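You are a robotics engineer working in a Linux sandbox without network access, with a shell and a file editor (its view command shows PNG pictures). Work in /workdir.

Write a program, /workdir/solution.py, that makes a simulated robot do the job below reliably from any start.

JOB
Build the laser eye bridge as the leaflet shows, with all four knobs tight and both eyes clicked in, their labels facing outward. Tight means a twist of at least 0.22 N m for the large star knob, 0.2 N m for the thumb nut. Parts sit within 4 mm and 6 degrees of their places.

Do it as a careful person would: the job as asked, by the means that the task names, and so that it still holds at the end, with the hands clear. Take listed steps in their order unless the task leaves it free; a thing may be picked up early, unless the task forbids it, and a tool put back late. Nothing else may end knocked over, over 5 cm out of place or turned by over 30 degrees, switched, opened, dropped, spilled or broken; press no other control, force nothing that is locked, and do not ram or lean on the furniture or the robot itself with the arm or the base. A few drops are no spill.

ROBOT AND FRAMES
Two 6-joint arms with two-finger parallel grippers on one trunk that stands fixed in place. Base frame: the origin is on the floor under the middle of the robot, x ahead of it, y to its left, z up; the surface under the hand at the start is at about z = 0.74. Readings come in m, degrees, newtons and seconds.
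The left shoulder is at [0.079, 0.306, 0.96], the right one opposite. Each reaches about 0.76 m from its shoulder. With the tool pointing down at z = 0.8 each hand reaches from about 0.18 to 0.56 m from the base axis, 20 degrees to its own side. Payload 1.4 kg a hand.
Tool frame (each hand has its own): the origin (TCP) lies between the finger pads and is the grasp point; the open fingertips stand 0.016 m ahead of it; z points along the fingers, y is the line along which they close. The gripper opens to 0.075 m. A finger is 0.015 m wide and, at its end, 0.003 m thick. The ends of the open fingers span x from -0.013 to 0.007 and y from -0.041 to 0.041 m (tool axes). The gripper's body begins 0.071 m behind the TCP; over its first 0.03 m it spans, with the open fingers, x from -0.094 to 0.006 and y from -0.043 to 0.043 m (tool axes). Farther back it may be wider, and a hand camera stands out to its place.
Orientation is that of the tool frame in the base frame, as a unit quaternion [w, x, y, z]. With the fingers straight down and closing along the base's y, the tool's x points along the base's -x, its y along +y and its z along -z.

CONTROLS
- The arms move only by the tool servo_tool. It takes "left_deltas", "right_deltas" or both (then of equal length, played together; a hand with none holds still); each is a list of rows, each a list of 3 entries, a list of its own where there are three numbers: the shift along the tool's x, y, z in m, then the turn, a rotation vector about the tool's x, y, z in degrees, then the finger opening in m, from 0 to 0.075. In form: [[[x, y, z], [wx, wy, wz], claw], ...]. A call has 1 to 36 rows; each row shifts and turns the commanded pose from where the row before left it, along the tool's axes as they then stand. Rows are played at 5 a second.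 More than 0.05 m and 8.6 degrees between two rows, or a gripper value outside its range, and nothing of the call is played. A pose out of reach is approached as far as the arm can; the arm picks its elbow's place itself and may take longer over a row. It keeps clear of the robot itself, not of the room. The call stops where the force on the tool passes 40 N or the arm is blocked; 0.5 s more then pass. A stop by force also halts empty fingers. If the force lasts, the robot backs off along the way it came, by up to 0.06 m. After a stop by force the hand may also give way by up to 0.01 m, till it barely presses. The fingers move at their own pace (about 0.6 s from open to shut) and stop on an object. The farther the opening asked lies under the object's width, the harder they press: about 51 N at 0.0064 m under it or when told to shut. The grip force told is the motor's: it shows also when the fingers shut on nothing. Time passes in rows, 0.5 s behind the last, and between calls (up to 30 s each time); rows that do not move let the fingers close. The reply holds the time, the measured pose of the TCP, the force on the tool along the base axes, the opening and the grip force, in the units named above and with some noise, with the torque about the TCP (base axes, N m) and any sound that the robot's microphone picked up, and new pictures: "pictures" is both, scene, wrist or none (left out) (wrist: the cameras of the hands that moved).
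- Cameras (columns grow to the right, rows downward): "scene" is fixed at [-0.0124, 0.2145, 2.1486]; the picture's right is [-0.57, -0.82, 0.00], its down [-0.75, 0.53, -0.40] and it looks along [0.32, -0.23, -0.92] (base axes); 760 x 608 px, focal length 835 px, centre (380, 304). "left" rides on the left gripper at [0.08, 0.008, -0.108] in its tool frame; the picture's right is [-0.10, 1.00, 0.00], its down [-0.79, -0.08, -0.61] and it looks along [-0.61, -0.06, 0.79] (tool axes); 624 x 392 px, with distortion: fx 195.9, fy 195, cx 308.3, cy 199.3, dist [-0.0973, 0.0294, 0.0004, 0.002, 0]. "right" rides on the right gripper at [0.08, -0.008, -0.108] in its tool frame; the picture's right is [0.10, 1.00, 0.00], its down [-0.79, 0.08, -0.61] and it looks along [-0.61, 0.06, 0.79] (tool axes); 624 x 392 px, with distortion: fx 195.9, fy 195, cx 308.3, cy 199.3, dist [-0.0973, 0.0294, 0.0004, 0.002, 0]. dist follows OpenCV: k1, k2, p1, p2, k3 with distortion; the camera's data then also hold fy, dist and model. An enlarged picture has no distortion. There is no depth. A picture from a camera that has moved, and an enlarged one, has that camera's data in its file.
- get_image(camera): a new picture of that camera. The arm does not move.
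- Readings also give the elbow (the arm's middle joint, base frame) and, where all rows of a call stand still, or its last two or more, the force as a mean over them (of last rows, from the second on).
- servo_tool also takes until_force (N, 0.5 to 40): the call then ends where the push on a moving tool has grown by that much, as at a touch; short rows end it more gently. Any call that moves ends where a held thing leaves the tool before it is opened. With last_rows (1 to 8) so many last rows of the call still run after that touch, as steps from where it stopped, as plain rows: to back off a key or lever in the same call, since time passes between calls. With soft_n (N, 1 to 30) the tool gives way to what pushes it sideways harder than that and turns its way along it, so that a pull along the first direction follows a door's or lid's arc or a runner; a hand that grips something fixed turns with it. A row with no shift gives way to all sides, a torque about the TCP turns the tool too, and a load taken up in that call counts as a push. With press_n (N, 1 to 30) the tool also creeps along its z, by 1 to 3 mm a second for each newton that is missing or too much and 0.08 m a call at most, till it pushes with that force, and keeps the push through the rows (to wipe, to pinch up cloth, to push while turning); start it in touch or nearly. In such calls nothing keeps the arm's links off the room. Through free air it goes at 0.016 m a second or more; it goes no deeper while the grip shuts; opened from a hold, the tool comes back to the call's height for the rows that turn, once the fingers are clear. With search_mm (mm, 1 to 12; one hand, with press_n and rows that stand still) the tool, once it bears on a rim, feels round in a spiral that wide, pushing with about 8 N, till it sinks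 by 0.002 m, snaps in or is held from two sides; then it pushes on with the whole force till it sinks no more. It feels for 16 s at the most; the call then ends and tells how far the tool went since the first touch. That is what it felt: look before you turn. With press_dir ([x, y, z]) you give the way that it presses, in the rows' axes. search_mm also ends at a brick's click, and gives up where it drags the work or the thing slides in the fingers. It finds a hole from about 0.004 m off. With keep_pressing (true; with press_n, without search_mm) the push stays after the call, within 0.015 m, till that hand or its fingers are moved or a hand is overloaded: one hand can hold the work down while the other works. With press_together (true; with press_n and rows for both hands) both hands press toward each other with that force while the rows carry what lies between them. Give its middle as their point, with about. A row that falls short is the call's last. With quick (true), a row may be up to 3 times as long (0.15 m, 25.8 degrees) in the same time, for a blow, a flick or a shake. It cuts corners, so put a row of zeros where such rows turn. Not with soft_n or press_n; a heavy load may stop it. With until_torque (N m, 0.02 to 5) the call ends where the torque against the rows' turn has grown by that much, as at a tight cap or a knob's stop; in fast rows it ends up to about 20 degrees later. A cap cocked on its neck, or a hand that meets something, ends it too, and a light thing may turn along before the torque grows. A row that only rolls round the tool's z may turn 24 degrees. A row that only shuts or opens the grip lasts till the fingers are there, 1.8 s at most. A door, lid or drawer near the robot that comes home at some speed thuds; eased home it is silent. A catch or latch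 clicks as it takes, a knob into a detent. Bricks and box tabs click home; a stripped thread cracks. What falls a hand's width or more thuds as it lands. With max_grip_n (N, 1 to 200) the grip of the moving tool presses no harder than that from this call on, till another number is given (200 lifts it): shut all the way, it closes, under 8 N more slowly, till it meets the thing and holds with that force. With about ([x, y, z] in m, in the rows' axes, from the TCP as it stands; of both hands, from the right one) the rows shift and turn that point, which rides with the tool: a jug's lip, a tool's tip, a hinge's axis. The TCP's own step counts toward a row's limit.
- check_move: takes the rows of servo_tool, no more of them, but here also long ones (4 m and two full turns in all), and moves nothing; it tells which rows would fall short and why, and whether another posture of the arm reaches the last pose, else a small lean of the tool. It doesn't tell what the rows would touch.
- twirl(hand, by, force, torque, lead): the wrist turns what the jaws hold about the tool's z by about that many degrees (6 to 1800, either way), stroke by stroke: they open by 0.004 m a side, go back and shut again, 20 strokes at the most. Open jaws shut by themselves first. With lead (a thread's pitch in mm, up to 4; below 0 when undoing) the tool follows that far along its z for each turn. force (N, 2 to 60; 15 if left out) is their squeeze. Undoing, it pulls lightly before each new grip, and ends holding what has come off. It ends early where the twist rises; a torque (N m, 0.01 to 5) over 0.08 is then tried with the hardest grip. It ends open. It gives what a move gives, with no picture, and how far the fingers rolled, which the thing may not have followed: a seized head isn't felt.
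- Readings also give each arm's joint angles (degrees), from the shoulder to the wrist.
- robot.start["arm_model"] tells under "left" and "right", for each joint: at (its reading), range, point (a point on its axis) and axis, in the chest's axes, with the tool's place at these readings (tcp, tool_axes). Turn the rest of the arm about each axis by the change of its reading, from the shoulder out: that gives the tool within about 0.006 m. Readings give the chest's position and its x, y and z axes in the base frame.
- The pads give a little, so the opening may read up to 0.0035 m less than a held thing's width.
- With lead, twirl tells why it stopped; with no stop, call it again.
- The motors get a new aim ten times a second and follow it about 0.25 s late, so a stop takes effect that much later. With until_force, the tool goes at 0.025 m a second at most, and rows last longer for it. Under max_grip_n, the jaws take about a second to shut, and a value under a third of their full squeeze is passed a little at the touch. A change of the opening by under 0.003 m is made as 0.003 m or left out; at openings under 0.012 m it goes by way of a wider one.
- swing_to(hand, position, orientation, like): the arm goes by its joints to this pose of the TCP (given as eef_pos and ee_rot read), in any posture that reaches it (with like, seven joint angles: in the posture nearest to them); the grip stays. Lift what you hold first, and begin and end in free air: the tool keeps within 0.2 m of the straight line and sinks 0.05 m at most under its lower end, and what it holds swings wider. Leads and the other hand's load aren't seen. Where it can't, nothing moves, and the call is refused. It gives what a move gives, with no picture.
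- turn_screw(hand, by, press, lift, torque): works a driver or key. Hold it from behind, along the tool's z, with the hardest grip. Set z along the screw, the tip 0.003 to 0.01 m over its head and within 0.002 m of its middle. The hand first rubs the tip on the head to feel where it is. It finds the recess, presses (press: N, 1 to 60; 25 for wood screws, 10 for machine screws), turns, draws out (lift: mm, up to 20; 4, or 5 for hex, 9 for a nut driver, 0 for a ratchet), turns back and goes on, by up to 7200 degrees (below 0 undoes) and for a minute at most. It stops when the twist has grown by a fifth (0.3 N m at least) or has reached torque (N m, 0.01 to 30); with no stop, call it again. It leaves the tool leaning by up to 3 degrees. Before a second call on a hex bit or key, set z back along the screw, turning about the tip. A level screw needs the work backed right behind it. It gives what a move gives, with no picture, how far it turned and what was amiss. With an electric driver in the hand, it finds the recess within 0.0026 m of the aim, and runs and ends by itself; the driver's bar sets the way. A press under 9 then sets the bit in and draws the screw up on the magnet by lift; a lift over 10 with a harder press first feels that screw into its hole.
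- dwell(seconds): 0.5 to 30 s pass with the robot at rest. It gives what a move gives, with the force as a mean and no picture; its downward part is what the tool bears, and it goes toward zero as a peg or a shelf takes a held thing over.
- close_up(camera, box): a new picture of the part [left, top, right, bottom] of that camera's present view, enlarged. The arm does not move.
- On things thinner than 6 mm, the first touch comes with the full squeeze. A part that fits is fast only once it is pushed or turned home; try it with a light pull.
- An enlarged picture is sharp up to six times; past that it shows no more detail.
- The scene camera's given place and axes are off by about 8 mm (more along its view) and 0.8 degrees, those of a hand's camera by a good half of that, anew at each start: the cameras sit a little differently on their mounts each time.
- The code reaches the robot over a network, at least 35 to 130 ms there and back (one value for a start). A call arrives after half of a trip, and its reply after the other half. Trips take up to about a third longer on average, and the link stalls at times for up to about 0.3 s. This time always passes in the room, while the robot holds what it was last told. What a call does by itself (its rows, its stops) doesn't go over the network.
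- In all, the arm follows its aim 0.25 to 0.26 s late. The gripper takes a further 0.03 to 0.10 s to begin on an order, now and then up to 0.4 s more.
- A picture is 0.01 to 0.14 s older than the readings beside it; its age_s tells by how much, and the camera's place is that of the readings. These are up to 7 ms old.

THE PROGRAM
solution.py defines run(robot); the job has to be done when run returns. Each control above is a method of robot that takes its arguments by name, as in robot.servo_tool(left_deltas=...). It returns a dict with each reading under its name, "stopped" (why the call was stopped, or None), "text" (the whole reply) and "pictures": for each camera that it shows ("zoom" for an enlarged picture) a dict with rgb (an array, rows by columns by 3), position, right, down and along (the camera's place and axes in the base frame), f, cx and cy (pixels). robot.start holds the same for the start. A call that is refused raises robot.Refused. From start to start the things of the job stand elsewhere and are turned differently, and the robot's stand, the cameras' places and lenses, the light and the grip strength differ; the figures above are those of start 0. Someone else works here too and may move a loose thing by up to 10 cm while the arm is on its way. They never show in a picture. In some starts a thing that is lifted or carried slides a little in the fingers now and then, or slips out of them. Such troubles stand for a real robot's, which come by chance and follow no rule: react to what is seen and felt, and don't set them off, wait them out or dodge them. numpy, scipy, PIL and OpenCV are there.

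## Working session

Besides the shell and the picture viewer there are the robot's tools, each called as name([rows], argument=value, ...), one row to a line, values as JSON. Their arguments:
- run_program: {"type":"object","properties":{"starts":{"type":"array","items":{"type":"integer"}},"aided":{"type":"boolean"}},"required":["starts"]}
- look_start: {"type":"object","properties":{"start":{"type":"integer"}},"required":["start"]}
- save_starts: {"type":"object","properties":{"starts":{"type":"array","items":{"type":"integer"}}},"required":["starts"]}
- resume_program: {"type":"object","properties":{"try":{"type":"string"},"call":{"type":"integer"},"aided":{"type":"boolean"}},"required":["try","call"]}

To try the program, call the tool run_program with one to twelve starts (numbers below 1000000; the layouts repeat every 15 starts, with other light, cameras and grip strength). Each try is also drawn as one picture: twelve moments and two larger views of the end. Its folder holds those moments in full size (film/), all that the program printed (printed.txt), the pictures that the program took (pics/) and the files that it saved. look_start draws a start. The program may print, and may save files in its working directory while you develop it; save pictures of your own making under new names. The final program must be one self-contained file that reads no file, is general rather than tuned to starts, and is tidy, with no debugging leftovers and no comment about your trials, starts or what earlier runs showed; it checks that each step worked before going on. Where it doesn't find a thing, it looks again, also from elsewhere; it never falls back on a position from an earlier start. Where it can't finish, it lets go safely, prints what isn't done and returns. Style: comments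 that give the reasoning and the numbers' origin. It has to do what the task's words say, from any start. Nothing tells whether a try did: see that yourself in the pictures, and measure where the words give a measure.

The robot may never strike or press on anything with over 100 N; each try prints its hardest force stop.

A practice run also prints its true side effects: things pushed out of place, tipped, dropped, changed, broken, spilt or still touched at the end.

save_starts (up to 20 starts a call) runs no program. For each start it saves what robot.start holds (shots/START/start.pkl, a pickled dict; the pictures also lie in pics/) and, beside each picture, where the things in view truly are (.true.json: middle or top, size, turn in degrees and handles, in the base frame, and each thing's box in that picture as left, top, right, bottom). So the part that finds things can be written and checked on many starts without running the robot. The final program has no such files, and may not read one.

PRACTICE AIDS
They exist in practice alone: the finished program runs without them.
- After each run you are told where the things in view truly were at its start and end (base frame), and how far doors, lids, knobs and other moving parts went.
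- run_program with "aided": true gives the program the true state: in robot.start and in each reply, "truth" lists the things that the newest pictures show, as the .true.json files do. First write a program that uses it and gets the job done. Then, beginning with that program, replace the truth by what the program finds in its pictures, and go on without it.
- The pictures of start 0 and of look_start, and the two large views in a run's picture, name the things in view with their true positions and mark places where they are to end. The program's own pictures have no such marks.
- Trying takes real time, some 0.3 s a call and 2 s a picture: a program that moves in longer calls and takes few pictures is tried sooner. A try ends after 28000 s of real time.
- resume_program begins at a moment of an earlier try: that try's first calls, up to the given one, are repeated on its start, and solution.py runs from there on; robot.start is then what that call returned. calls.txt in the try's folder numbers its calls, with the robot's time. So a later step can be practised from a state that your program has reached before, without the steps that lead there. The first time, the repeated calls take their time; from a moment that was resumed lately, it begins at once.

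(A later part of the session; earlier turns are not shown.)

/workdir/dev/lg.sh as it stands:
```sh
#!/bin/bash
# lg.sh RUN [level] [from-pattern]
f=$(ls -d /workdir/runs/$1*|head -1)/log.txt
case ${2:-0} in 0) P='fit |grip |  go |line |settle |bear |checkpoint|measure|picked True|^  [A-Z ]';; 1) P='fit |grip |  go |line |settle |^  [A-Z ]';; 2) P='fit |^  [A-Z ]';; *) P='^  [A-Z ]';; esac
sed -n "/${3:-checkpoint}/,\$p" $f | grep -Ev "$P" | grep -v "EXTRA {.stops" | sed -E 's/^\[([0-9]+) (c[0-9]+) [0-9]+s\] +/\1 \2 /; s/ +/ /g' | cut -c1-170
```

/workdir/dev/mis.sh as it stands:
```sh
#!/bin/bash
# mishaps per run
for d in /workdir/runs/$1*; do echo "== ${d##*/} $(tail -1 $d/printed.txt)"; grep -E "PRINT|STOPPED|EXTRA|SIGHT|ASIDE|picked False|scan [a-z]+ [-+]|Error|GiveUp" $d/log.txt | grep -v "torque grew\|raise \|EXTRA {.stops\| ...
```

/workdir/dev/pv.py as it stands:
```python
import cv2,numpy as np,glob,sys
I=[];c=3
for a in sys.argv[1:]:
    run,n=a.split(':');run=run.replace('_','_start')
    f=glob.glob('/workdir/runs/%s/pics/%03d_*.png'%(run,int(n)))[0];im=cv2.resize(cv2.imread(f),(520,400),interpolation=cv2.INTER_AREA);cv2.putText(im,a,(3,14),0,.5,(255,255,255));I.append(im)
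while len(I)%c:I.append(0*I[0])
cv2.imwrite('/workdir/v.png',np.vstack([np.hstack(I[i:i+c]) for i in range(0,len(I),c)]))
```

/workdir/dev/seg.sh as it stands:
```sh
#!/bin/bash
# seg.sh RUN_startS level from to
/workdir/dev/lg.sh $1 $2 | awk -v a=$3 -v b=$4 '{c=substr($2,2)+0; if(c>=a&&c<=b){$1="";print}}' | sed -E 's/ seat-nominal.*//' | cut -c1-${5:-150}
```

run_program(starts=[80,81,82,83,84,85,86,87,88,89,90,91])

```text
start 80: the program ran to its end; ended at 2413 s after 1450 calls; force stops 0; side effects: none; picture: runs/050_start80/film.png
truly, at the start (base frame, m): cross bar middle [0.619, -0.218, 0.754], turned -67.0 degrees; bridge post middle [0.63, 0.42, 0.823], turned -90.0 degrees; height spacer middle [0.574, 0.131, 0.749], turned -69.0 degrees; sensor hanger middle [0.583, -0.406, 0.769], turned -148.0 degrees; bridge post middle [0.63, 0.36, 0.823], turned -90.0 degrees; height spacer middle [0.276, 0.366, 0.749], turned 129.0 degrees; sensor hanger middle [0.262, 0.053, 0.769], turned 70.0 degrees; reflector strip middle [0.436, -0.24, 0.748], turned 176.0 degrees; large star knob middle [0.583, 0.275, 0.753], turned 101.0 degrees; thumb nut middle [0.624, 0.223, 0.753], turned 16.0 degrees; laser eye middle [0.342, -0.061, 0.748], turned 79.0 degrees; large star knob middle [0.418, 0.556, 0.753], turned -55.0 degrees; thumb nut middle [0.555, 0.34, 0.753], turned -128.0 degrees; laser eye middle [0.395, -0.173, 0.748], turned -107.0 degrees
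truly, at the end (base frame, m): cross bar middle [0.504, 0.099, 0.893], turned -90.0 degrees; bridge post middle [0.505, 0.225, 0.827], turned -91.0 degrees; height spacer middle [0.505, -0.026, 0.87], turned -106.0 degrees; sensor hanger middle [0.493, 0.055, 0.87], turned -90.0 degrees; bridge post middle [0.505, -0.025, 0.827], turned -91.0 degrees; height spacer middle [0.505, 0.224, 0.87], turned -10.0 degrees; sensor hanger middle [0.493, 0.145, 0.87], turned -90.0 degrees; reflector strip middle [0.483, 0.1, 0.756], turned -90.0 degrees; large star knob middle [0.505, 0.225, 0.908], turned 77.0 degrees; thumb nut middle [0.504, 0.144, 0.912], turned 13.0 degrees; laser eye middle [0.481, 0.055, 0.87], turned -90.0 degrees; large star knob middle [0.505, -0.025, 0.908], turned -138.0 degrees; thumb nut middle [0.504, 0.054, 0.912], turned -175.0 degrees; laser eye middle [0.481, 0.145, 0.87], turned -90.0 degrees
done 14

start 81: the program ran to its end; ended at 2331 s after 1381 calls; force stops 0; side effects: none; picture: runs/050_start81/film.png
truly, at the start (base frame, m): cross bar middle [0.619, -0.233, 0.754], turned -87.0 degrees; bridge post middle [0.63, 0.27, 0.823], turned -90.0 degrees; height spacer middle [0.408, -0.043, 0.749], turned 44.0 degrees; sensor hanger middle [0.756, -0.32, 0.769], turned -125.0 degrees; bridge post middle [0.63, 0.21, 0.823], turned -90.0 degrees; height spacer middle [0.672, 0.084, 0.749], turned 17.0 degrees; sensor hanger middle [0.362, -0.464, 0.769], turned -42.0 degrees; reflector strip middle [0.675, -0.447, 0.748], turned -81.0 degrees; large star knob middle [0.436, 0.423, 0.753], turned 68.0 degrees; thumb nut middle [0.283, 0.147, 0.753], turned 177.0 degrees; laser eye middle [0.47, -0.495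, 0.748], turned 70.0 degrees; large star knob middle [0.597, 0.076, 0.753], turned 16.0 degrees; thumb nut middle [0.551, 0.28, 0.753], turned -154.0 degrees; laser eye middle [0.545, -0.31, 0.748], turned -12.0 degrees
truly, at the end (base frame, m): cross bar middle [0.505, -0.051, 0.893], turned -90.0 degrees; bridge post middle [0.505, -0.175, 0.827], turned -91.0 degrees; height spacer middle [0.504, -0.175, 0.87], turned 22.0 degrees; sensor hanger middle [0.493, -0.006, 0.87], turned -90.0 degrees; bridge post middle [0.505, 0.075, 0.827], turned -91.0 degrees; sensor hanger middle [0.494, -0.095, 0.87], turned -90.0 degrees; reflector strip middle [0.483, -0.05, 0.756], turned 90.0 degrees; large star knob middle [0.505, -0.175, 0.908], turned -83.0 degrees; thumb nut middle [0.505, -0.096, 0.912], turned 111.0 degrees; laser eye middle [0.482, -0.095, 0.87], turned -90.0 degrees; large star knob middle [0.505, 0.075, 0.908], turned 44.0 degrees; thumb nut middle [0.505, -0.006, 0.912], turned 177.0 degrees; laser eye middle [0.482, -0.006, 0.87], turned -91.0 degrees
done 14

start 82: the program ran to its end; ended at 2415 s after 1443 calls; force stops 0; side effects: none; picture: runs/050_start82/film.png
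truly, at the start (base frame, m): cross bar middle [0.626, -0.08, 0.754], turned 75.0 degrees; bridge post middle [0.63, 0.27, 0.823], turned -90.0 degrees; height spacer middle [0.552, 0.299, 0.749], turned -128.0 degrees; sensor hanger middle [0.442, -0.122, 0.769], turned -86.0 degrees; bridge post middle [0.63, 0.21, 0.823], turned -90.0 degrees; height spacer middle [0.343, 0.282, 0.749], turned -56.0 degrees; sensor hanger middle [0.602, -0.322, 0.769], turned -30.0 degrees; reflector strip middle [0.338, -0.34, 0.748], turned 55.0 degrees; large star knob middle [0.419, 0.047, 0.753], turned 86.0 degrees; thumb nut middle [0.627, 0.343, 0.753], turned -20.0 degrees; laser eye middle [0.371, -0.228, 0.748], turned 122.0 degrees; large star knob middle [0.421, 0.218, 0.753], turned 2.0 degrees; thumb nut middle [0.476, 0.34, 0.753], turned 88.0 degrees; laser eye middle [0.534, -0.424, 0.748], turned 47.0 degrees
truly, at the end (base frame, m): cross bar middle [0.505, -0.05, 0.893], turned 90.0 degrees; bridge post middle [0.505, -0.175, 0.827], turned -91.0 degrees; height spacer middle [0.505, 0.075, 0.87], turned -147.0 degrees; sensor hanger middle [0.494, -0.096, 0.87], turned -90.0 degrees; bridge post middle [0.505, 0.075, 0.827], turned -91.0 degrees; height spacer middle [0.505, -0.176, 0.87], turned -79.0 degrees; sensor hanger middle [0.494, -0.005, 0.87], turned -90.0 degrees; reflector strip middle [0.483, -0.05, 0.756], turned -90.0 degrees; large star knob middle [0.505, -0.175, 0.908], turned 97.0 degrees; thumb nut middle [0.505, -0.095, 0.912], turned -13.0 degrees; laser eye middle [0.482, -0.096, 0.87], turned -90.0 degrees; large star knob middle [0.505, 0.075, 0.908], turned 56.0 degrees; thumb nut middle [0.505, -0.005, 0.912], turned -19.0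 degrees; laser eye middle [0.482, -0.005, 0.87], turned -90.0 degrees
done 14

start 83: the program ran to its end; ended at 2307 s after 1352 calls; force stops 0; side effects: none; picture: runs/050_start83/film.png
truly, at the start (base frame, m): cross bar middle [0.345, 0.086, 0.754], turned -84.0 degrees; bridge post middle [0.63, 0.42, 0.823], turned -90.0 degrees; height spacer middle [0.564, 0.223, 0.749], turned 147.0 degrees; sensor hanger middle [0.489, -0.425, 0.769], turned -51.0 degrees; bridge post middle [0.63, 0.36, 0.823], turned -90.0 degrees; height spacer middle [0.679, 0.275, 0.749], turned 72.0 degrees; sensor hanger middle [0.455, -0.103, 0.769], turned -22.0 degrees; reflector strip middle [0.443, -0.286, 0.748], turned 69.0 degrees; large star knob middle [0.426, 0.11, 0.753], turned -17.0 degrees; thumb nut middle [0.525, 0.43, 0.753], turned -111.0 degrees; laser eye middle [0.762, -0.323, 0.748], turned -75.0 degrees; large star knob middle [0.579, 0.173, 0.753], turned 83.0 degrees; thumb nut middle [0.741, 0.272, 0.753], turned 42.0 degrees; laser eye middle [0.556, -0.092, 0.748], turned -113.0 degrees
truly, at the end (base frame, m): cross bar middle [0.505, 0.099, 0.893], turned -90.0 degrees; bridge post middle [0.505, 0.225, 0.827], turned -91.0 degrees; height spacer middle [0.504, 0.225, 0.87], turned 153.0 degrees; sensor hanger middle [0.493, 0.145, 0.87], turned -90.0 degrees; bridge post middle [0.505, -0.025, 0.827], turned 179.0 degrees; height spacer middle [0.505, -0.024, 0.87], turned 14.0 degrees; sensor hanger middle [0.494, 0.055, 0.87], turned -90.0 degrees; reflector strip middle [0.483, 0.1, 0.756], turned 90.0 degrees; large star knob middle [0.505, -0.025, 0.908], turned 2.0 degrees; thumb nut middle [0.505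, 0.054, 0.912], turned 173.0 degrees; laser eye middle [0.482, 0.145, 0.87], turned -90.0 degrees; large star knob middle [0.505, 0.225, 0.908], turned 131.0 degrees; thumb nut middle [0.505, 0.144, 0.912], turned -4.0 degrees; laser eye middle [0.482, 0.055, 0.87], turned -90.0 degrees
done 14

start 84: the program ran to its end; ended at 2282 s after 1344 calls; force stops 0; side effects: none; picture: runs/050_start84/film.png
truly, at the start (base frame, m): cross bar middle [0.662, -0.242, 0.754], turned 3.0 degrees; bridge post middle [0.63, 0.42, 0.823], turned -90.0 degrees; height spacer middle [0.599, 0.532, 0.749], turned 154.0 degrees; sensor hanger middle [0.422, -0.265, 0.769], turned -178.0 degrees; bridge post middle [0.63, 0.36, 0.823], turned -90.0 degrees; height spacer middle [0.251, 0.452, 0.749], turned 88.0 degrees; sensor hanger middle [0.585, -0.342, 0.769], turned 93.0 degrees; reflector strip middle [0.405, -0.138, 0.748], turned 153.0 degrees; large star knob middle [0.594, 0.244, 0.753], turned 141.0 degrees; thumb nut middle [0.382, 0.141, 0.753], turned 107.0 degrees; laser eye middle [0.562, -0.103, 0.748], turned -9.0 degrees; large star knob middle [0.566, 0.144, 0.753], turned -147.0 degrees; thumb nut middle [0.442, 0.299, 0.753], turned -46.0 degrees; laser eye middle [0.405, 0.016, 0.748], turned -127.0 degrees
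truly, at the end (base frame, m): cross bar middle [0.504, 0.099, 0.893], turned 90.0 degrees; bridge post middle [0.505, 0.225, 0.827], turned -91.0 degrees; height spacer middle [0.504, -0.025, 0.87], turned 143.0 degrees; sensor hanger middle [0.493, 0.055, 0.87], turned -90.0 degrees; bridge post middle [0.505, -0.025, 0.827], turned 179.0 degrees; height spacer middle [0.505, 0.224, 0.87], turned -70.0 degrees; sensor hanger middle [0.493, 0.145, 0.87], turned -90.0 degrees; reflector strip middle [0.483, 0.1, 0.756], turned 90.0 degrees; large star knob middle [0.505, 0.225, 0.908], turned 128.0 degrees; thumb nut middle [0.504, 0.144, 0.912], turned 59.0 degrees; laser eye middle [0.481, 0.145, 0.87], turned -90.0 degrees; large star knob middle [0.505, -0.025, 0.908], turned 167.0 degrees; thumb nut middle [0.504, 0.054, 0.912], turned -6.0 degrees; laser eye middle [0.481, 0.055, 0.87], turned -90.0 degrees
done 14

start 85: the program ran to its end; ended at 2507 s after 1503 calls; force stops 0; side effects: none; picture: runs/050_start85/film.png
truly, at the start (base frame, m): cross bar middle [0.698, -0.297, 0.754], turned -106.0 degrees; bridge post middle [0.63, 0.42, 0.823], turned -90.0 degrees; height spacer middle [0.545, 0.503, 0.749], turned -38.0 degrees; sensor hanger middle [0.416, 0.013, 0.769], turned 172.0 degrees; bridge post middle [0.63, 0.36, 0.823], turned -90.0 degrees; height spacer middle [0.597, 0.114, 0.749], turned 66.0 degrees; sensor hanger middle [0.477, -0.179, 0.769], turned -65.0 degrees; reflector strip middle [0.559, -0.338, 0.748], turned 56.0 degrees; large star knob middle [0.474, 0.361, 0.753], turned -66.0 degrees; thumb nut middle [0.357, 0.172, 0.753], turned -75.0 degrees; laser eye middle [0.38, -0.106,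 0.748], turned -136.0 degrees; large star knob middle [0.66, 0.498, 0.753], turned 24.0 degrees; thumb nut middle [0.595, 0.215, 0.753], turned -179.0 degrees; laser eye middle [0.227, -0.124, 0.748], turned -179.0 degrees
truly, at the end (base frame, m): cross bar middle [0.505, 0.099, 0.893], turned -90.0 degrees; bridge post middle [0.505, 0.225, 0.827], turned -91.0 degrees; height spacer middle [0.506, -0.025, 0.87], turned -102.0 degrees; sensor hanger middle [0.493, 0.145, 0.87], turned -90.0 degrees; bridge post middle [0.505, -0.025, 0.827], turned 179.0 degrees; height spacer middle [0.504, 0.225, 0.87], turned 66.0 degrees; sensor hanger middle [0.494, 0.055, 0.87], turned -90.0 degrees; reflector strip middle [0.483, 0.1, 0.756], turned 90.0 degrees; large star knob middle [0.505, -0.025, 0.908], turned -72.0 degrees; thumb nut middle [0.505, 0.054, 0.912], turned -12.0 degrees; laser eye middle [0.482, 0.145, 0.87], turned -90.0 degrees; large star knob middle [0.505, 0.225, 0.908], turned -1.0 degrees; thumb nut middle [0.505, 0.144, 0.912], turned -175.0 degrees; laser eye middle [0.482, 0.055, 0.87], turned -90.0 degrees
done 14

start 86: the program ran to its end; ended at 2535 s after 1456 calls; force stops 0; side effects: none; picture: runs/050_start86/film.png
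truly, at the start (base frame, m): cross bar middle [0.662, -0.182, 0.754], turned -81.0 degrees; bridge post middle [0.63, 0.27, 0.823], turned -90.0 degrees; height spacer middle [0.562, 0.029, 0.749], turned 51.0 degrees; sensor hanger middle [0.571, -0.185, 0.769], turned 23.0 degrees; bridge post middle [0.63, 0.21, 0.823], turned -90.0 degrees; height spacer middle [0.418, 0.07, 0.749], turned -70.0 degrees; sensor hanger middle [0.517, -0.393, 0.769], turned 111.0 degrees; reflector strip middle [0.406, -0.328, 0.748], turned -33.0 degrees; large star knob middle [0.598, 0.103, 0.753], turned -12.0 degrees; thumb nut middle [0.459, 0.302, 0.753], turned 159.0 degrees; laser eye middle [0.406, -0.083, 0.748], turned -105.0 degrees; large star knob middle [0.66, 0.107, 0.753], turned 33.0 degrees; thumb nut middle [0.351, 0.088, 0.753], turned -41.0 degrees; laser eye middle [0.54, -0.278, 0.748], turned 123.0 degrees
truly, at the end (base frame, m): cross bar middle [0.504, -0.051, 0.893], turned -90.0 degrees; bridge post middle [0.505, -0.175, 0.827], turned -91.0 degrees; height spacer middle [0.505, 0.075, 0.87], turned -7.0 degrees; sensor hanger middle [0.493, -0.005, 0.87], turned -90.0 degrees; bridge post middle [0.505, 0.075, 0.827], turned -91.0 degrees; height spacer middle [0.505, -0.175, 0.87], turned -126.0 degrees; sensor hanger middle [0.493, -0.095, 0.87], turned -90.0 degrees; reflector strip middle [0.482, -0.05, 0.756], turned 90.0 degrees; large star knob middle [0.505, -0.175, 0.908], turned 167.0 degrees; thumb nut middle [0.504, -0.006, 0.912], turned 176.0 degrees; laser eye middle [0.481, -0.095, 0.87], turned -90.0 degrees; large star knob middle [0.505, 0.075, 0.908], turned 10.0 degrees; thumb nut middle [0.504, -0.096, 0.912], turned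 -70.0 degrees; laser eye middle [0.481, -0.005, 0.87], turned -90.0 degrees
done 14

start 87: the program ran to its end; ended at 2351 s after 1403 calls; force stops 0; side effects: none; picture: runs/050_start87/film.png
truly, at the start (base frame, m): cross bar middle [0.651, -0.1, 0.754], turned -88.0 degrees; bridge post middle [0.63, 0.42, 0.823], turned -90.0 degrees; height spacer middle [0.485, 0.391, 0.749], turned -124.0 degrees; sensor hanger middle [0.478, -0.082, 0.769], turned -64.0 degrees; bridge post middle [0.63, 0.36, 0.823], turned -90.0 degrees; height spacer middle [0.461, 0.556, 0.749], turned 80.0 degrees; sensor hanger middle [0.38, -0.042, 0.769], turned 68.0 degrees; reflector strip middle [0.428, -0.408, 0.748], turned -2.0 degrees; large star knob middle [0.422, 0.172, 0.753], turned 52.0 degrees; thumb nut middle [0.346, 0.298, 0.753], turned 131.0 degrees; laser eye middle [0.378, 0.049, 0.748], turned -42.0 degrees; large star knob middle [0.559, 0.234, 0.753], turned -39.0 degrees; thumb nut middle [0.639, 0.227, 0.753], turned -53.0 degrees; laser eye middle [0.605, 0.133, 0.748], turned -82.0 degrees
truly, at the end (base frame, m): cross bar middle [0.505, 0.099, 0.893], turned -90.0 degrees; bridge post middle [0.505, 0.225, 0.827], turned -92.0 degrees; height spacer middle [0.504, 0.225, 0.87], turned -150.0 degrees; sensor hanger middle [0.493, 0.055, 0.87], turned -90.0 degrees; bridge post middle [0.505, -0.025, 0.827], turned 179.0 degrees; height spacer middle [0.505, -0.024, 0.87], turned -5.0 degrees; sensor hanger middle [0.493, 0.145, 0.87], turned -90.0 degrees; reflector strip middle [0.483, 0.1, 0.756], turned -90.0 degrees; large star knob middle [0.505, -0.025, 0.908], turned 50.0 degrees; thumb nut middle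 [0.505, 0.144, 0.912], turned -178.0 degrees; laser eye middle [0.481, 0.055, 0.87], turned -90.0 degrees; large star knob middle [0.505, 0.225, 0.908], turned -48.0 degrees; thumb nut middle [0.504, 0.054, 0.912], turned -66.0 degrees; laser eye middle [0.482, 0.145, 0.87], turned -90.0 degrees
solution.py:2864: UserWarning: Gimbal lock detected. Setting third angle to zero since it is not possible to uniquely determine all angles.
  h=lambda *a,**k:g(f,*a,**k)
done 14

start 88: the program ran to its end; ended at 2258 s after 1246 calls; force stops 0; side effects: none; picture: runs/050_start88/film.png
truly, at the start (base frame, m): cross bar middle [0.634, -0.228, 0.754], turned -89.0 degrees; bridge post middle [0.63, 0.32, 0.823], turned -90.0 degrees; height spacer middle [0.601, 0.162, 0.749], turned -167.0 degrees; sensor hanger middle [0.497, -0.222, 0.769], turned 19.0 degrees; bridge post middle [0.63, 0.26, 0.823], turned -90.0 degrees; height spacer middle [0.433, 0.337, 0.749], turned -29.0 degrees; sensor hanger middle [0.261, -0.061, 0.769], turned 78.0 degrees; reflector strip middle [0.625, -0.472, 0.748], turned -82.0 degrees; large star knob middle [0.395, 0.028, 0.753], turned -26.0 degrees; thumb nut middle [0.512, 0.171, 0.753], turned -177.0 degrees; laser eye middle [0.536, -0.344, 0.748], turned 106.0 degrees; large star knob middle [0.597, 0.036, 0.753], turned 136.0 degrees; thumb nut middle [0.36, 0.122, 0.753], turned 29.0 degrees; laser eye middle [0.346, -0.286, 0.748], turned -85.0 degrees
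truly, at the end (base frame, m): cross bar middle [0.506, 0.0, 0.893], turned -90.0 degrees; bridge post middle [0.505, -0.125, 0.827], turned -91.0 degrees; height spacer middle [0.506, -0.125, 0.87], turned -178.0 degrees; sensor hanger middle [0.494, -0.045, 0.87], turned -90.0 degrees; bridge post middle [0.505, 0.125, 0.827], turned -91.0 degrees; height spacer middle [0.505, 0.125, 0.87], turned 19.0 degrees; sensor hanger middle [0.494, 0.046, 0.87], turned -90.0 degrees; reflector strip middle [0.483, 0.0, 0.756], turned 90.0 degrees; large star knob middle [0.505, -0.125, 0.908], turned -75.0 degrees; thumb nut middle [0.506, 0.045, 0.912], turned -124.0 degrees; laser eye middle [0.483, 0.046, 0.87], turned -90.0 degrees; large star knob middle [0.505, 0.125, 0.908], turned 169.0 degrees; thumb nut middle [0.506, -0.045, 0.912], turned 4.0 degrees; laser eye middle [0.483, -0.045, 0.87], turned -90.0 degrees
done 14

start 89: the program ran to its end; ended at 2817 s after 1843 calls; force stops 0; side effects: none; picture: runs/050_start89/film.png
truly, at the start (base frame, m): cross bar middle [0.66, -0.146, 0.754], turned 75.0 degrees; bridge post middle [0.63, 0.22, 0.823], turned -90.0 degrees; height spacer middle [0.379, -0.112, 0.749], turned 121.0 degrees; sensor hanger middle [0.411, -0.263, 0.769], turned -25.0 degrees; bridge post middle [0.63, 0.16, 0.823], turned -90.0 degrees; height spacer middle [0.586, 0.073, 0.749], turned 58.0 degrees; sensor hanger middle [0.396, -0.353, 0.769], turned -38.0 degrees; reflector strip middle [0.709, -0.538, 0.748], turned -50.0 degrees; large star knob middle [0.355, 0.193, 0.753], turned -133.0 degrees; thumb nut middle [0.563, -0.03, 0.753], turned -134.0 degrees; laser eye middle [0.371, -0.174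, 0.748], turned -95.0 degrees; large star knob middle [0.285, -0.041, 0.753], turned 89.0 degrees; thumb nut middle [0.561, 0.27, 0.753], turned 133.0 degrees; laser eye middle [0.455, -0.554, 0.748], turned 95.0 degrees
truly, at the end (base frame, m): cross bar middle [0.505, -0.1, 0.893], turned 90.0 degrees; bridge post middle [0.505, -0.225, 0.827], turned -90.0 degrees; height spacer middle [0.505, -0.225, 0.87], turned 58.0 degrees; sensor hanger middle [0.494, -0.056, 0.87], turned -90.0 degrees; bridge post middle [0.505, 0.025, 0.827], turned -91.0 degrees; height spacer middle [0.505, 0.025, 0.87], turned 63.0 degrees; sensor hanger middle [0.494, -0.144, 0.87], turned -90.0 degrees; reflector strip middle [0.483, -0.1, 0.756], turned 90.0 degrees; large star knob middle [0.505, -0.225, 0.908], turned 152.0 degrees; thumb nut middle [0.505, -0.145, 0.912], turned -125.0 degrees; laser eye middle [0.482, -0.144, 0.87], turned -91.0 degrees; large star knob middle [0.505, 0.025, 0.908], turned 53.0 degrees; thumb nut middle [0.505, -0.055, 0.912], turned 114.0 degrees; laser eye middle [0.482, -0.056, 0.87], turned -90.0 degrees
done 14

start 90: the program ran to its end; ended at 2315 s after 1324 calls; force stops 0; side effects: none; picture: runs/050_start90/film.png
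truly, at the start (base frame, m): cross bar middle [0.665, -0.28, 0.754], turned -100.0 degrees; bridge post middle [0.63, 0.22, 0.823], turned -90.0 degrees; height spacer middle [0.45, 0.337, 0.749], turned -55.0 degrees; sensor hanger middle [0.31, -0.345, 0.769], turned -74.0 degrees; bridge post middle [0.63, 0.16, 0.823], turned -90.0 degrees; height spacer middle [0.31, 0.256, 0.749], turned -21.0 degrees; sensor hanger middle [0.319, -0.466, 0.769], turned -38.0 degrees; reflector strip middle [0.45, -0.437, 0.748], turned -104.0 degrees; large star knob middle [0.672, 0.023, 0.753], turned 63.0 degrees; thumb nut middle [0.553, 0.244, 0.753], turned -95.0 degrees; laser eye middle [0.558, -0.557, 0.748], turned -10.0 degrees; large star knob middle [0.461, 0.251, 0.753], turned 108.0 degrees; thumb nut middle [0.309, 0.096, 0.753], turned -121.0 degrees; laser eye middle [0.414, -0.272, 0.748], turned -101.0 degrees
truly, at the end (base frame, m): cross bar middle [0.505, -0.101, 0.893], turned -90.0 degrees; bridge post middle [0.505, -0.225, 0.827], turned -91.0 degrees; height spacer middle [0.504, 0.024, 0.87], turned -151.0 degrees; sensor hanger middle [0.493, -0.056, 0.87], turned -90.0 degrees; bridge post middle [0.505, 0.025, 0.827], turned -91.0 degrees; height spacer middle [0.506, -0.224, 0.87], turned -68.0 degrees; sensor hanger middle [0.493, -0.145, 0.87], turned -90.0 degrees; reflector strip middle [0.482, -0.1, 0.756], turned -90.0 degrees; large star knob middle [0.505, 0.025, 0.908], turned 31.0 degrees; thumb nut middle [0.505, -0.056, 0.912], turned -123.0 degrees; laser eye middle [0.482, -0.056, 0.87], turned -90.0 degrees; large star knob middle [0.505, -0.225, 0.908], turned 57.0 degrees; thumb nut middle [0.504, -0.146, 0.912],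 turned 157.0 degrees; laser eye middle [0.481, -0.145, 0.87], turned -90.0 degrees
done 14

start 91: the program ran to its end; ended at 2381 s after 1389 calls; force stops 0; side effects: none; picture: runs/050_start91/film.png
truly, at the start (base frame, m): cross bar middle [0.523, -0.354, 0.754], turned -1.0 degrees; bridge post middle [0.63, 0.32, 0.823], turned -90.0 degrees; height spacer middle [0.587, 0.391, 0.749], turned -44.0 degrees; sensor hanger middle [0.442, -0.227, 0.769], turned -179.0 degrees; bridge post middle [0.63, 0.26, 0.823], turned -90.0 degrees; height spacer middle [0.734, 0.27, 0.749], turned 52.0 degrees; sensor hanger middle [0.353, -0.022, 0.769], turned 118.0 degrees; reflector strip middle [0.713, -0.452, 0.748], turned -174.0 degrees; large star knob middle [0.425, -0.02, 0.753], turned -99.0 degrees; thumb nut middle [0.434, 0.263, 0.753], turned -108.0 degrees; laser eye middle [0.36, -0.243, 0.748], turned 156.0 degrees; large star knob middle [0.349, 0.432, 0.753], turned -78.0 degrees; thumb nut middle [0.581, 0.16, 0.753], turned -92.0 degrees; laser eye middle [0.598, -0.122, 0.748], turned 33.0 degrees
truly, at the end (base frame, m): cross bar middle [0.505, -0.001, 0.893], turned 90.0 degrees; bridge post middle [0.505, -0.125, 0.827], turned -91.0 degrees; height spacer middle [0.505, -0.125, 0.87], turned -87.0 degrees; sensor hanger middle [0.493, 0.045, 0.87], turned -90.0 degrees; bridge post middle [0.505, 0.125, 0.827], turned -91.0 degrees; height spacer middle [0.505, 0.124, 0.87], turned 5.0 degrees; sensor hanger middle [0.493, -0.045, 0.87], turned -90.0 degrees; reflector strip middle [0.483, 0.0, 0.756], turned -90.0 degrees; large star knob middle [0.505, -0.125, 0.908], turned -69.0 degrees; thumb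 nut middle [0.505, 0.044, 0.912], turned 176.0 degrees; laser eye middle [0.482, -0.045, 0.87], turned -90.0 degrees; large star knob middle [0.505, 0.125, 0.908], turned -61.0 degrees; thumb nut middle [0.505, -0.046, 0.912], turned -66.0 degrees; laser eye middle [0.482, 0.045, 0.87], turned -90.0 degrees
done 14
```

```bash
cd /workdir && dev/mis.sh 050 | cut -c1-170 | head -90; grep -h CAUGHT runs/050_*/log.txt | awk '{print $NF}' | sort | uniq -c
```

```text
== 050_start80 done 14
c1285 SIGHT laser eye True [-4.39 9.67 -3.00 | -1.65 -0.28 0.79] pic 505
c1289 the right hand did not get there (it fell short of its aim)
c1294 SIGHT laser eye True [-4.49 -7.80 3.02 | 0.10 0.27 -0.50] pic 507
c1366 EXTRA {'heard': 'snap'} x2
== 050_start81 done 14
c78 scan scene +leaflet [860. -39. 808.] up[-0. -0. 1.] +reflector strip [ 678. -445. 748.] up[-0. 0. 1.] +spacer [673. 86. 749.] up[0. 0. 1.] +thumb 
c505 the star knob is out of reach
c509 scan scene +star knob [598. 78. 757.] up[ 0. -0. 1.]
c1293 EXTRA {'heard': 'snap'} x2
== 050_start82 done 14
c75 scan scene +leaflet [836. 21. 809.] up[0. 0. 1.] +spacer [551. 300. 749.] up[0. 0. 1.] +spacer [341. 283. 749.] up[-0. 0. 1.] +thumb nut [474. 341
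c1317 EXTRA {'heard': 'snap'} x2
== 050_start83 done 14
c89 STOPPED servo_tool stopped in row 4 (right hand): the held thing left the tool
c90 the right hand did not get there (stopped in row 4 (right hand): the held thing left the tool
c96 scan scene +reflector strip [ 454. -261. 747.] up[0. 0. 1.]
c1259 EXTRA {'heard': 'snap'} x2
== 050_start84 done 14
c1257 EXTRA {'heard': 'snap'} x2
== 050_start85 done 14
c1374 EXTRA {'heard': 'snap'}
c1397 STOPPED servo_tool stopped in row 7 (right hand): the held thing left the tool
c1397 EXTRA {'heard': 'thud'}
c1398 the right hand did not get there (stopped in row 7 (right hand): the held thing left the tool
c1404 scan scene +laser eye [411. 24. 750.] up[ 0. -1. -0.]
c1496 EXTRA {'heard': 'snap'}
== 050_start86 done 14
c78 scan scene +leaflet [856. -99. 808.] up[-0. -0. 1.] +reflector strip [ 406. -327. 748.] up[-0. 0. 1.] +thumb nut [458. 305. 756.] up[-0. -0. 1.] +
c699 the hanger does not sit in its place
c704 SIGHT hanger True [1.98 -1.70 -11.01 | 0.13 -3.28 -1.16] pic 345
c1348 EXTRA {'heard': 'snap'} x2
== 050_start87 done 14
c686 the hanger cannot be made out in the hand x3
c763 the hanger has slid in the fingers
c1298 EXTRA {'heard': 'snap'} x2
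== 050_start88 done 14
c78 scan scene +leaflet [ 787. -118. 808.] up[ 0. -0. 1.] +reflector strip [ 620. -472. 745.] up[ 0. -0. 1.] +spacer [596. 162. 749.] up[0. 0. 1.] +sp
c236 SIGHT spacer False [0.00 0.00 0.00 | 0.00 0.00 0.00] pic 0
c239 scan scene +spacer [349. 370. 749.] up[-0. 0. 1.]
c1127 EXTRA {'heard': 'snap'} x2
== 050_start89 done 14
c201 the reflector strip does not go into its seat x4
c801 SIGHT star knob False [0.00 0.00 0.00 | 0.00 0.00 0.00] pic 0
c810 scan left +star knob [285. -29. 758.] up[-0.7 0.4 0.5]
c1671 SIGHT laser eye True [5.76 6.80 0.19 | 0.54 -0.17 -0.08] pic 944
c1717 EXTRA {'heard': 'snap'} x2
== 050_start90 done 14
c76 scan scene +leaflet [837. -16. 808.] up[-0. -0. 1.] +reflector strip [ 451. -438. 748.] up[-0. 0. 1.] +thumb nut [551. 243. 756.] up[-0. 0. 1.] +s
c1220 EXTRA {'heard': 'snap'} x2
== 050_start91 done 14
c77 scan scene +leaflet [795. -17. 808.] up[ 0. -0. 1.] +reflector strip [ 697. -461. 747.] up[-0. 0. 1.] +spacer [725. 261. 749.] up[-0. 0. 1.] +spac
c664 SIGHT hanger False [0.00 0.00 0.00 | 0.00 0.00 0.00] pic 0
c668 scan scene +hanger [365. 53. 760.] up[-0. -0. 1.]
c679 the hanger has slid in the fingers
c1284 EXTRA {'heard': 'snap'} x2
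      4 False
     48 True
```

```bash
cd /workdir && cat src/80_screw.py
```

```text
# ----------------------------------------------------------------------------------------------
# Fastening: knobs are screwed down, eyes are pressed home
# ----------------------------------------------------------------------------------------------

PITCH = 1.25 * MM
# A seated knob resists by 0.02 N m more with each degree. About 0.1 N m of a reading is the wrist's
# own friction, so this reading is well over the 0.22 N m that the job asks for.
TIGHT = 0.5
# Where the upper pad meets an eye, in the eye's frame; the fingertip then stays 6 mm short of the hanger's web.
EYE_TOP = np.array([0, -6, 50]) * MM
STACK = (51 + POCKET_FLOOR) * MM            # from there to the hanger's underside, while the eye sits on its catch


class Fastening(Joining):
    def wrench(self, thing):
        """The best arm, its tool pose at the start of a stroke, and the stroke: a whole number of lobes.

        The arms cannot point straight down this far out, so the leaning hand swings round the knob.
        """
        kind, obstacles = thing.kind, Obstacles(self.bench.obstacles([thing]).rows[1:])
        upright = frame(p=thing.T[:3, 3]) @ turn(2, np.arctan2(thing.T[1, 0], thing.T[0, 0]))
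        tools = (upright @ turn(2, -np.arange(0, 360, 10) * DEG))[:, None] @ kind.grasps[kind.costs == 0]
        options = []
        for arm in self.bench.arms:
            costs = strain(arm, tools, kind.widths[0] + RELEASE, shift(z=np.array([-0.008, 0.01])), obstacles, True)
            for steps in (6, 12, 18):
                worst = np.max([np.roll(costs, -step, 0) for step in range(steps + 1)], 0)
                best = np.unravel_index(worst.argmin(), worst.shape)
                options.append((worst[best] + 24 / steps, arm, tools[best], steps * 10 * DEG))
        cost, *best = min(options, key=lambda option: option[0])
        if np.isinf(cost):
            raise Mishap("no hand can turn the %s" % kind.name)
        return best

    def screw_down(self, seat):
        bench, thing, home = self.bench, seat.thing, seat.home
        (arm, tool, stroke), flats, assumed = self.wrench(thing), thing.kind.widths[0], thing.T
        bench.go(arm, self.above(arm, tool, flats + RELEASE), flats + RELEASE)
        height = self.gauge(arm, seat)
        if height is None:              # hidden from here; the grip will tell whether it is there
            thing.T, height = assumed, assumed[2, 3] - home[2, 3]
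        axis = thing.T[:3, 3]
        tool = frame(p=axis - assumed[:3, 3]) @ tool
        arm.line(tool)
        arm.settle(tool, spread(1, 1.5), rounds=3)

        def poses(start, end, step):
            angles = np.linspace(start, end, 2 + int(abs(end - start) / step))[1:]
            return about(axis, turn(2, -angles)) @ tool

        def angle():
            return -difference(arm.tool, about(axis, turn(2, -stroke / 2)) @ tool)[5] + stroke / 2

        tight, descent = False, PITCH * stroke / (2 * np.pi)
        for count in range(int((height + 2 * PITCH) / descent) + 2):
            # 3 mm under the knob's width, the grip is half as hard as it can be and slips before it can do harm.
            arm.grip(flats - 3 * MM)
            if arm.reply[arm.name + "_finger_force"] < 3:
                arm.grip(flats + RELEASE)
                thing.loose = True
                raise Mishap("the %s is not between the fingers" % thing.kind.name)
            arm.aim = arm.links
            watch = {"until_torque": 0.12} if height < PITCH + descent else {}      # a watched turn is slow
            if arm.bear_down(poses(0, stroke, 7 * DEG), TOUCH * (count < 3), **watch) or arm.twist > TIGHT / 2:
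                tight = self.tighten(arm, stroke - angle())
            arm.relax()
            arm.grip(flats + RELEASE)
            if tight:
                break
            sunk = min(descent, max(height, 0))
            height, axis, tool = height - sunk, axis - sunk * UP, shift(z=-sunk) @ tool
            arm.aim = arm.links
            arm.drive(arm.paced(np.vstack([arm.links, arm.true.links(poses(angle(), 0, 15 * DEG))]), 1.15))
        closing = arm.tool[:3, 1]
        thing.T = frame(p=axis) @ turn(2, np.arctan2(-closing[0], closing[1]))
        seen = self.inspect(seat, arm)
        height = height if seen is None else seen
        thing.T = frame(thing.T[:3, :3], home[:3, 3] + height * UP)
        if not tight or height > 2 * MM:
            raise Mishap("the %s is not tight yet" % thing.kind.name)
        seat.done = True

    @staticmethod
    def tighten(arm, room_left):
        """Turns on with the hardest grip, in steps that add 0.3 N m at the most. True once the knob is tight."""
        arm.grip(0)
        arm.aim, start, twists = arm.links, arm.tool, []
        for angle in np.arange(2 * DEG, min(room_left + 8 * DEG, 50 * DEG), 2 * DEG):
            arm.bear_down([about(place(start, PINCH), turn(2, -angle)) @ start], 0)
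            twists.append(arm.twist)
            if arm.twist > TIGHT:
                return True
        # A weak grip slips before that; four readings over 0.4 N m prove as much.
        return sum(twist > 0.8 * TIGHT for twist in twists) >= 4

    def clamp(self, thing):
        """The best arm to pinch an eye into its hanger, and its two tool poses in the eye's frame:
        in front of the pair, and round it."""
        poses, obstacles = [], self.bench.obstacles()
        for heading, tilt, side, back in itertools.product(range(40, 141, 5), range(78, 91, 2), (-1, 1), (26, 34, 42)):
            hand = pointing(heading * DEG, tilt * DEG) @ turn(2, side * np.pi / 2)
            there = frame(p=EYE_TOP) @ hand @ shift(y=-side * STACK / 2) @ frame(p=-PINCH)
            poses.append([frame(p=-back * MM * level_axis(heading)) @ there, there])
        tools, options = thing.T @ np.array(poses), []
        for arm in self.bench.arms:
            costs = strain(arm, tools, OPEN, np.eye(4)[None], obstacles, most_lean=np.pi).max(1)
            costs = costs - 25 * tools[:, 1, 2, 2]      # a degree off level takes 1 mm from the lower finger's hold
            live = np.isfinite(costs)
            if live.any():                  # the level hand only just fits between the robot's stand and the bridge
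                gaps = obstacles.gap(*arm.balls(arm.true.links(tools[live, 0]), OPEN))
                costs[live] += 150 * np.maximum(1.2 * BERTH - gaps, 0)
            options.append((costs.min(), arm, *poses[costs.argmin()]))
        cost, *best = min(options, key=lambda option: option[0])
        if np.isinf(cost):
            raise Mishap("no hand can press the %s home" % thing.kind.name)
        return best

    @staticmethod
    def reach(arm, goal, tolerance):
        arm.line(goal, 0.15)
        arm.settle(goal, tolerance, rounds=3)
        if np.abs(difference(goal, arm.tool) / tolerance).max() > 3:
            raise Mishap("the %s hand does not get where it should" % arm.name)

    def press_home(self, seat):
        """Pinches an eye into its hanger, one finger over and one under them, till it is heard to snap in.

        The catch takes up to 25 N. To push so hard, the soft arm would have to be wound up by 10 cm
        and would leap if it slipped; the jaws give twice that force and put no load on the bridge.
        """
        thing = seat.thing
        arm, front, there = self.clamp(thing)
        self.bench.go(arm, arm.true.links(thing.T @ front), OPEN)
        self.reach(arm, thing.T @ front, spread(5, 2))
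        try:
            self.reach(arm, thing.T @ (front + there) / 2, spread(3, 1.5))
            seen = self.see_seat(arm, seat, self.views_of(arm, seat, thing.T), thing.T)
            home = thing.T if seen is None else seen            # the open jaws have 1 cm to spare on either side
            low = shift(z=-1.5 * MM) @ home @ there             # so that the upper finger touches first
            self.reach(arm, low, spread([1.5, 3, 1.5], 2))
            arm.grip(STACK + 6 * MM)
            arm.grip(0)
            seat.pinches += abs(arm.width + 2 * MM - STACK) < 2.5 * MM          # catch and pads give 1 mm each
        finally:
            arm.grip(OPEN)
            arm.aim = arm.links
            arm.line(thing.T @ front, 0.2, free=False)
        # A snap can go unheard; an eye that two full pinches have held all the way down is in.
        if seat.pinches + self.snapped() < 2:
            raise Mishap("the %s has not clicked in" % thing.kind.name)
        seat.done = True

    def snapped(self):
        return any(sound in arm.heard for arm in self.bench.arms for sound in ("snap", "click"))
```

```bash
cd /workdir && dev/seg.sh 050_start89 1 78 520 150 | grep -v "bear" | head -90
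```

```text
 c90 picked True moved [0.13 0.32 0.71 | -0.75 0.69 -0.05] in hand pinch [56.79 0.02 12.88]
 c90 === checkpoint 90 reflector strip held
 c96 votes reflector strip [0. 0.] pic 11
 c96 measure: part-home [-8.76 -0.63 17.48 | -0.18 -0.40 -0.27] depth 4.8
 c102 votes reflector strip [0. 0.] pic 18
 c102 measure: part-home [2.18 0.25 9.41 | 0.20 -0.44 -0.01] depth 4.8
 c106 votes reflector strip [0. 0.] pic 25
 c106 measure: part-home [0.36 0.04 3.73 | 0.24 0.25 -0.06] depth 4.8
 c113 feel [-0.61 0.34 -0.12 | -0.17 0.20 0.03]
 c116 votes reflector strip [0. 0.] pic 32
 c116 measure: part-home [2.54 0.05 3.50 | 0.06 0.39 -0.32] depth 4.8
 c120 votes reflector strip [0. 0.] pic 39
 c120 measure: part-home [-0.47 -0.05 15.75 | 0.07 0.36 -0.17] depth 4.8
 c124 votes reflector strip [0. 0.] pic 46
 c124 measure: part-home [2.24 -0.24 8.49 | -0.03 -0.39 0.08] depth 4.8
 c128 votes reflector strip [0. 0.] pic 53
 c128 measure: part-home [0.33 -0.14 3.46 | 0.01 0.28 0.04] depth 4.8
 c135 feel [-0.94 0.36 0.16 | 0.16 0.19 -0.02]
 c138 votes reflector strip [0. 0.] pic 60
 c138 measure: part-home [-0.31 0.14 3.58 | 0.19 0.34 -0.15] depth 4.8
 c142 votes reflector strip [0. 0.] pic 67
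 c142 measure: part-home [-0.77 -0.21 15.11 | 0.25 0.30 -0.06] depth 4.8
 c150 votes reflector strip [0. 0.] pic 74
 c150 measure: part-home [1.48 -0.34 8.69 | -0.10 -1.18 -0.15] depth 4.8
 c154 votes reflector strip [0. 0.] pic 81
 c154 measure: part-home [-0.30 -0.11 3.71 | 0.11 -0.38 -0.24] depth 4.8
 c161 feel [0.15 -0.06 -0.17 | 0.05 0.42 0.04]
 c164 votes reflector strip [0. 0.] pic 88
 c164 measure: part-home [-0.19 0.07 3.66 | 0.18 -0.06 -0.24] depth 4.8
 c168 votes reflector strip [0. 0.] pic 95
 c168 measure: part-home [-1.82 -0.34 15.00 | 0.20 0.23 -0.17] depth 4.8
 c182 votes reflector strip [0. 0.] pic 102
 c182 measure: part-home [3.45 0.32 8.96 | 0.11 -0.81 -0.24] depth 4.8
 c186 votes reflector strip [0. 0.] pic 109
 c186 measure: part-home [2.04 0.10 8.80 | 0.09 -0.72 -0.02] depth 4.8
 c190 votes reflector strip [0. 0.] pic 116
 c190 measure: part-home [-0.44 -0.01 3.53 | 0.12 0.31 -0.08] depth 4.8
 c197 feel [-0.30 0.63 0.20 | -0.01 0.42 0.22]
 c200 votes reflector strip [0. 0.] pic 123
 c200 measure: part-home [-0.46 0.08 3.59 | 0.12 0.58 0.03] depth 4.8
 c201 PRINT Step not done, as the reflector strip does not go into its seat; trying again.
 c202 === checkpoint 202 reflector strip held
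 c208 votes reflector strip [0. 0.] pic 131
 c208 measure: part-home [-12.28 -0.33 15.91 | 0.12 -0.14 0.01] depth 4.8
 c217 votes reflector strip [0. 0.] pic 138
 c217 measure: part-home [1.82 0.35 9.99 | -0.16 -0.60 0.17] depth 4.8
 c221 votes reflector strip [0. 0.] pic 145
 c221 measure: part-home [0.17 0.09 3.27 | -0.20 0.06 0.07] depth 4.8
 c228 feel [-0.50 -0.11 -0.35 | -0.25 0.37 -0.16]
 c231 votes reflector strip [0. 0.] pic 152
 c231 measure: part-home [-0.38 -0.04 2.95 | -0.48 0.34 -0.10] depth 4.8
 c235 votes reflector strip [0. 0.] pic 159
 c235 measure: part-home [-1.69 -0.20 16.07 | -0.45 0.40 -0.07] depth 4.8
 c240 votes reflector strip [0. 0.] pic 166
 c240 measure: part-home [1.50 0.67 8.56 | 0.49 -0.39 -0.14] depth 4.8
 c244 votes reflector strip [0. 0.] pic 173
 c244 measure: part-home [-0.16 0.51 3.81 | 0.37 0.26 -0.22] depth 4.8
 c251 feel [-0.23 0.05 0.18 | 0.08 0.19 0.15]
 c254 votes reflector strip [0. 0.] pic 180
 c254 measure: part-home [-0.29 0.13 3.88 | 0.48 0.36 -0.15] depth 4.8
 c258 votes reflector strip [0. 0.] pic 187
 c258 measure: part-home [-2.09 -0.65 16.00 | 0.45 0.65 -0.07] depth 4.8
 c268 votes reflector strip [0. 0.] pic 194
 c268 measure: part-home [2.07 0.62 7.58 | 0.32 -0.74 -0.05] depth 4.8
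 c272 votes reflector strip [0. 0.] pic 201
 c272 measure: part-home [-0.34 1.37 4.09 | 0.69 0.05 -0.09] depth 4.8
 c279 feel [0.41 -1.29 -0.18 | -0.18 0.08 -0.21]
 c282 votes reflector strip [0. 0.] pic 208
 c282 measure: part-home [-0.13 0.17 3.98 | 0.56 0.12 -0.25] depth 4.8
 c286 votes reflector strip [0. 0.] pic 215
 c286 measure: part-home [-2.06 -0.01 15.97 | 0.66 0.56 -0.14] depth 4.8
 c292 votes reflector strip [0. 0.] pic 222
 c292 measure: part-home [2.34 0.69 9.15 | 0.26 -0.55 -0.07] depth 4.8
 c296 votes reflector strip [0. 0.] pic 229
 c296 measure: part-home [0.11 0.59 3.55 | 0.13 0.39 -0.11] depth 4.8
 c303 feel [-0.62 -0.40 -0.46 | -0.34 0.59 -0.11]
 c306 votes reflector strip [0. 0.] pic 236
 c306 measure: part-home [-0.49 0.07 3.22 | -0.17 0.93 -0.20] depth 4.8
 c307 PRINT Step not done, as the reflector strip does not go into its seat; trying again.
 c308 === checkpoint 308 reflector strip held
 c314 votes reflector strip [0. 0.] pic 244
 c314 measure: part-home [-14.81 0.50 14.32 | 0.04 0.49 0.12] depth 4.8
 c319 votes reflector strip [0. 0.] pic 251
 c319 measure: part-home [1.67 -0.70 8.99 | -0.43 -0.86 0.07] depth 4.8
 c323 votes reflector strip [0. 0.] pic 258
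 c323 measure: part-home [2.35 -0.10 9.09 | -0.25 -1.06 0.06] depth 4.8
 c327 votes reflector strip [0. 0.] pic 265
 c327 measure: part-home [-0.22 -0.20 3.34 | -0.12 -0.28 -0.02] depth 4.8
 c334 feel [-0.14 -0.30 0.05 | 0.10 0.03 0.03]
 c337 votes reflector strip [0. 0.] pic 272
```

```bash
cd /workdir && dev/seg.sh 050_start89 1 500 600 150 | grep -v "bear\|votes" | head -30; grep -E " c(106|116|138) " runs/050_start89/log.txt | cut -c1-200; python dev/pv.py 050_89:22 050_89:23 050_89:24 050_89:26 050_89:27 050_89:28
```

```text
 c500 measure: part-home [0.62 0.10 9.08 | 0.51 -0.20 0.14] depth 4.8
 c505 measure: part-home [1.61 -0.14 8.68 | 0.36 -0.47 0.07] depth 4.8
 c509 measure: part-home [-0.55 0.14 3.74 | 0.34 0.16 0.09] depth 4.8
 c516 feel [-0.21 0.85 0.30 | 0.27 0.40 -0.01]
 c519 measure: part-home [-0.51 0.39 4.04 | 0.63 0.53 -0.05] depth 4.8
 c520 PRINT Step not done, as the reflector strip does not go into its seat; trying again.
 c521 === checkpoint 521 reflector strip held
 c521 PUT reflector strip (310.0 80.0 740.0 | -60.0 0.0 0.0)
 c531 put True [-1.75 0.57 0.88 | 0.14 0.03 0.30]
 c531 === checkpoint 531 reflector strip
 c532 scan scene
 c532 PICK reflector strip [308.25 80.55 748.38] right cost 2.5 tilt 20 open 42 pinch [-0. 0. 16.]
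 c542 picked True moved [-0.63 0.23 0.52 | 0.03 0.06 -0.03] in hand pinch [ 1.05 0.07 16.17]
 c542 === checkpoint 542 reflector strip held
 c548 measure: part-home [-9.33 -1.28 12.40 | -0.13 0.18 0.12] depth 4.8
 c557 measure: part-home [2.17 1.00 9.79 | 0.60 -0.82 -0.08] depth 4.8
 c561 measure: part-home [-0.39 -0.04 0.44 | 0.17 0.14 -0.06] depth 4.8
 c569 gauge reflector strip 0.4 [3.07 1.00 1.10 | 0.09 -0.08 0.04]
 c571 scan scene
 c571 PICK thumb nut [551.93 -24.87 756.25] right cost 6.6 tilt 35 open 42 pinch [ 0. -0. 21.]
 c581 picked True moved [1.47 0.59 -1.10 | -0.04 -0.46 -0.46] in hand pinch [-0.45 0.01 20.77]
 c581 PUT thumb nut (350.0 40.0 740.0 | 60.0 0.0 0.0)
 c592 put True [0.94 1.87 -0.02 | 0.34 -0.11 0.33]
 c593 scan scene
 c593 === checkpoint 593 post
 c594 scan scene
 c594 PICK post [619.24 226.11 812.56] left cost 4.9 tilt 65 open 37 pinch [ 0. -0. 88.]
[185 c106 383s]     fit reflector strip q 1.00 n 211 [0.05 0.31 -0.05 | 0.00 -0.03 -0.07] pic 22
[185 c106 383s]   votes reflector strip [0. 0.] pic 25
[185 c106 388s]     fit seat q 0.94 n 1317 [3.47 -0.52 -0.74 | -0.00 -0.00 -0.04] pic 26
[185 c106 388s]   measure: part-home [0.36 0.04 3.73 | 0.24 0.25 -0.06] depth 4.8 seat-nominal [3.47 -0.52 -0.74 | -0.00 -0.00 -0.04]
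[201 c116 402s]     fit reflector strip q 0.99 n 219 [0.17 0.01 -0.04 | -0.02 -0.03 -0.19] pic 29
[201 c116 402s]   votes reflector strip [0. 0.] pic 32
[201 c116 406s]     fit seat q 0.53 n 772 [0.72 -0.42 -0.62 | -0.00 0.00 0.06] pic 33
[201 c116 406s]   measure: part-home [2.54 0.05 3.50 | 0.06 0.39 -0.32] depth 4.8 seat-nominal [0.72 -0.42 -0.62 | -0.00 0.00 0.06]
[224 c138 442s]     fit reflector strip q 1.00 n 213 [0.12 0.22 -0.07 | -0.01 -0.07 -0.11] pic 57
[224 c138 442s]   votes reflector strip [0. 0.] pic 60
[224 c138 444s]     fit seat q 0.93 n 1244 [3.49 -0.54 -0.81 | -0.02 -0.01 -0.02] pic 61
[224 c138 444s]   measure: part-home [-0.31 0.14 3.58 | 0.19 0.34 -0.15] depth 4.8 seat-nominal [3.49 -0.54 -0.81 | -0.02 -0.01 -0.02]Traceback (most recent call last):
  File "/workdir/dev/pv.py", line 5, in <module>
    f=glob.glob('/workdir/runs/%s/pics/%03d_*.png'%(run,int(n)))[0];im=cv2.resize(cv2.imread(f),(520,400),interpolation=cv2.INTER_AREA);cv2.putText(im,a,(3,14),0,.5,(255,255,255));I.append(im)
      ~~~~~~~~~~~~~~~~~~~~~~~~~~~~~~~~~~~~~~~~~~~~~~~~~~~~~~~~~~^^^
IndexError: list index out of range
```

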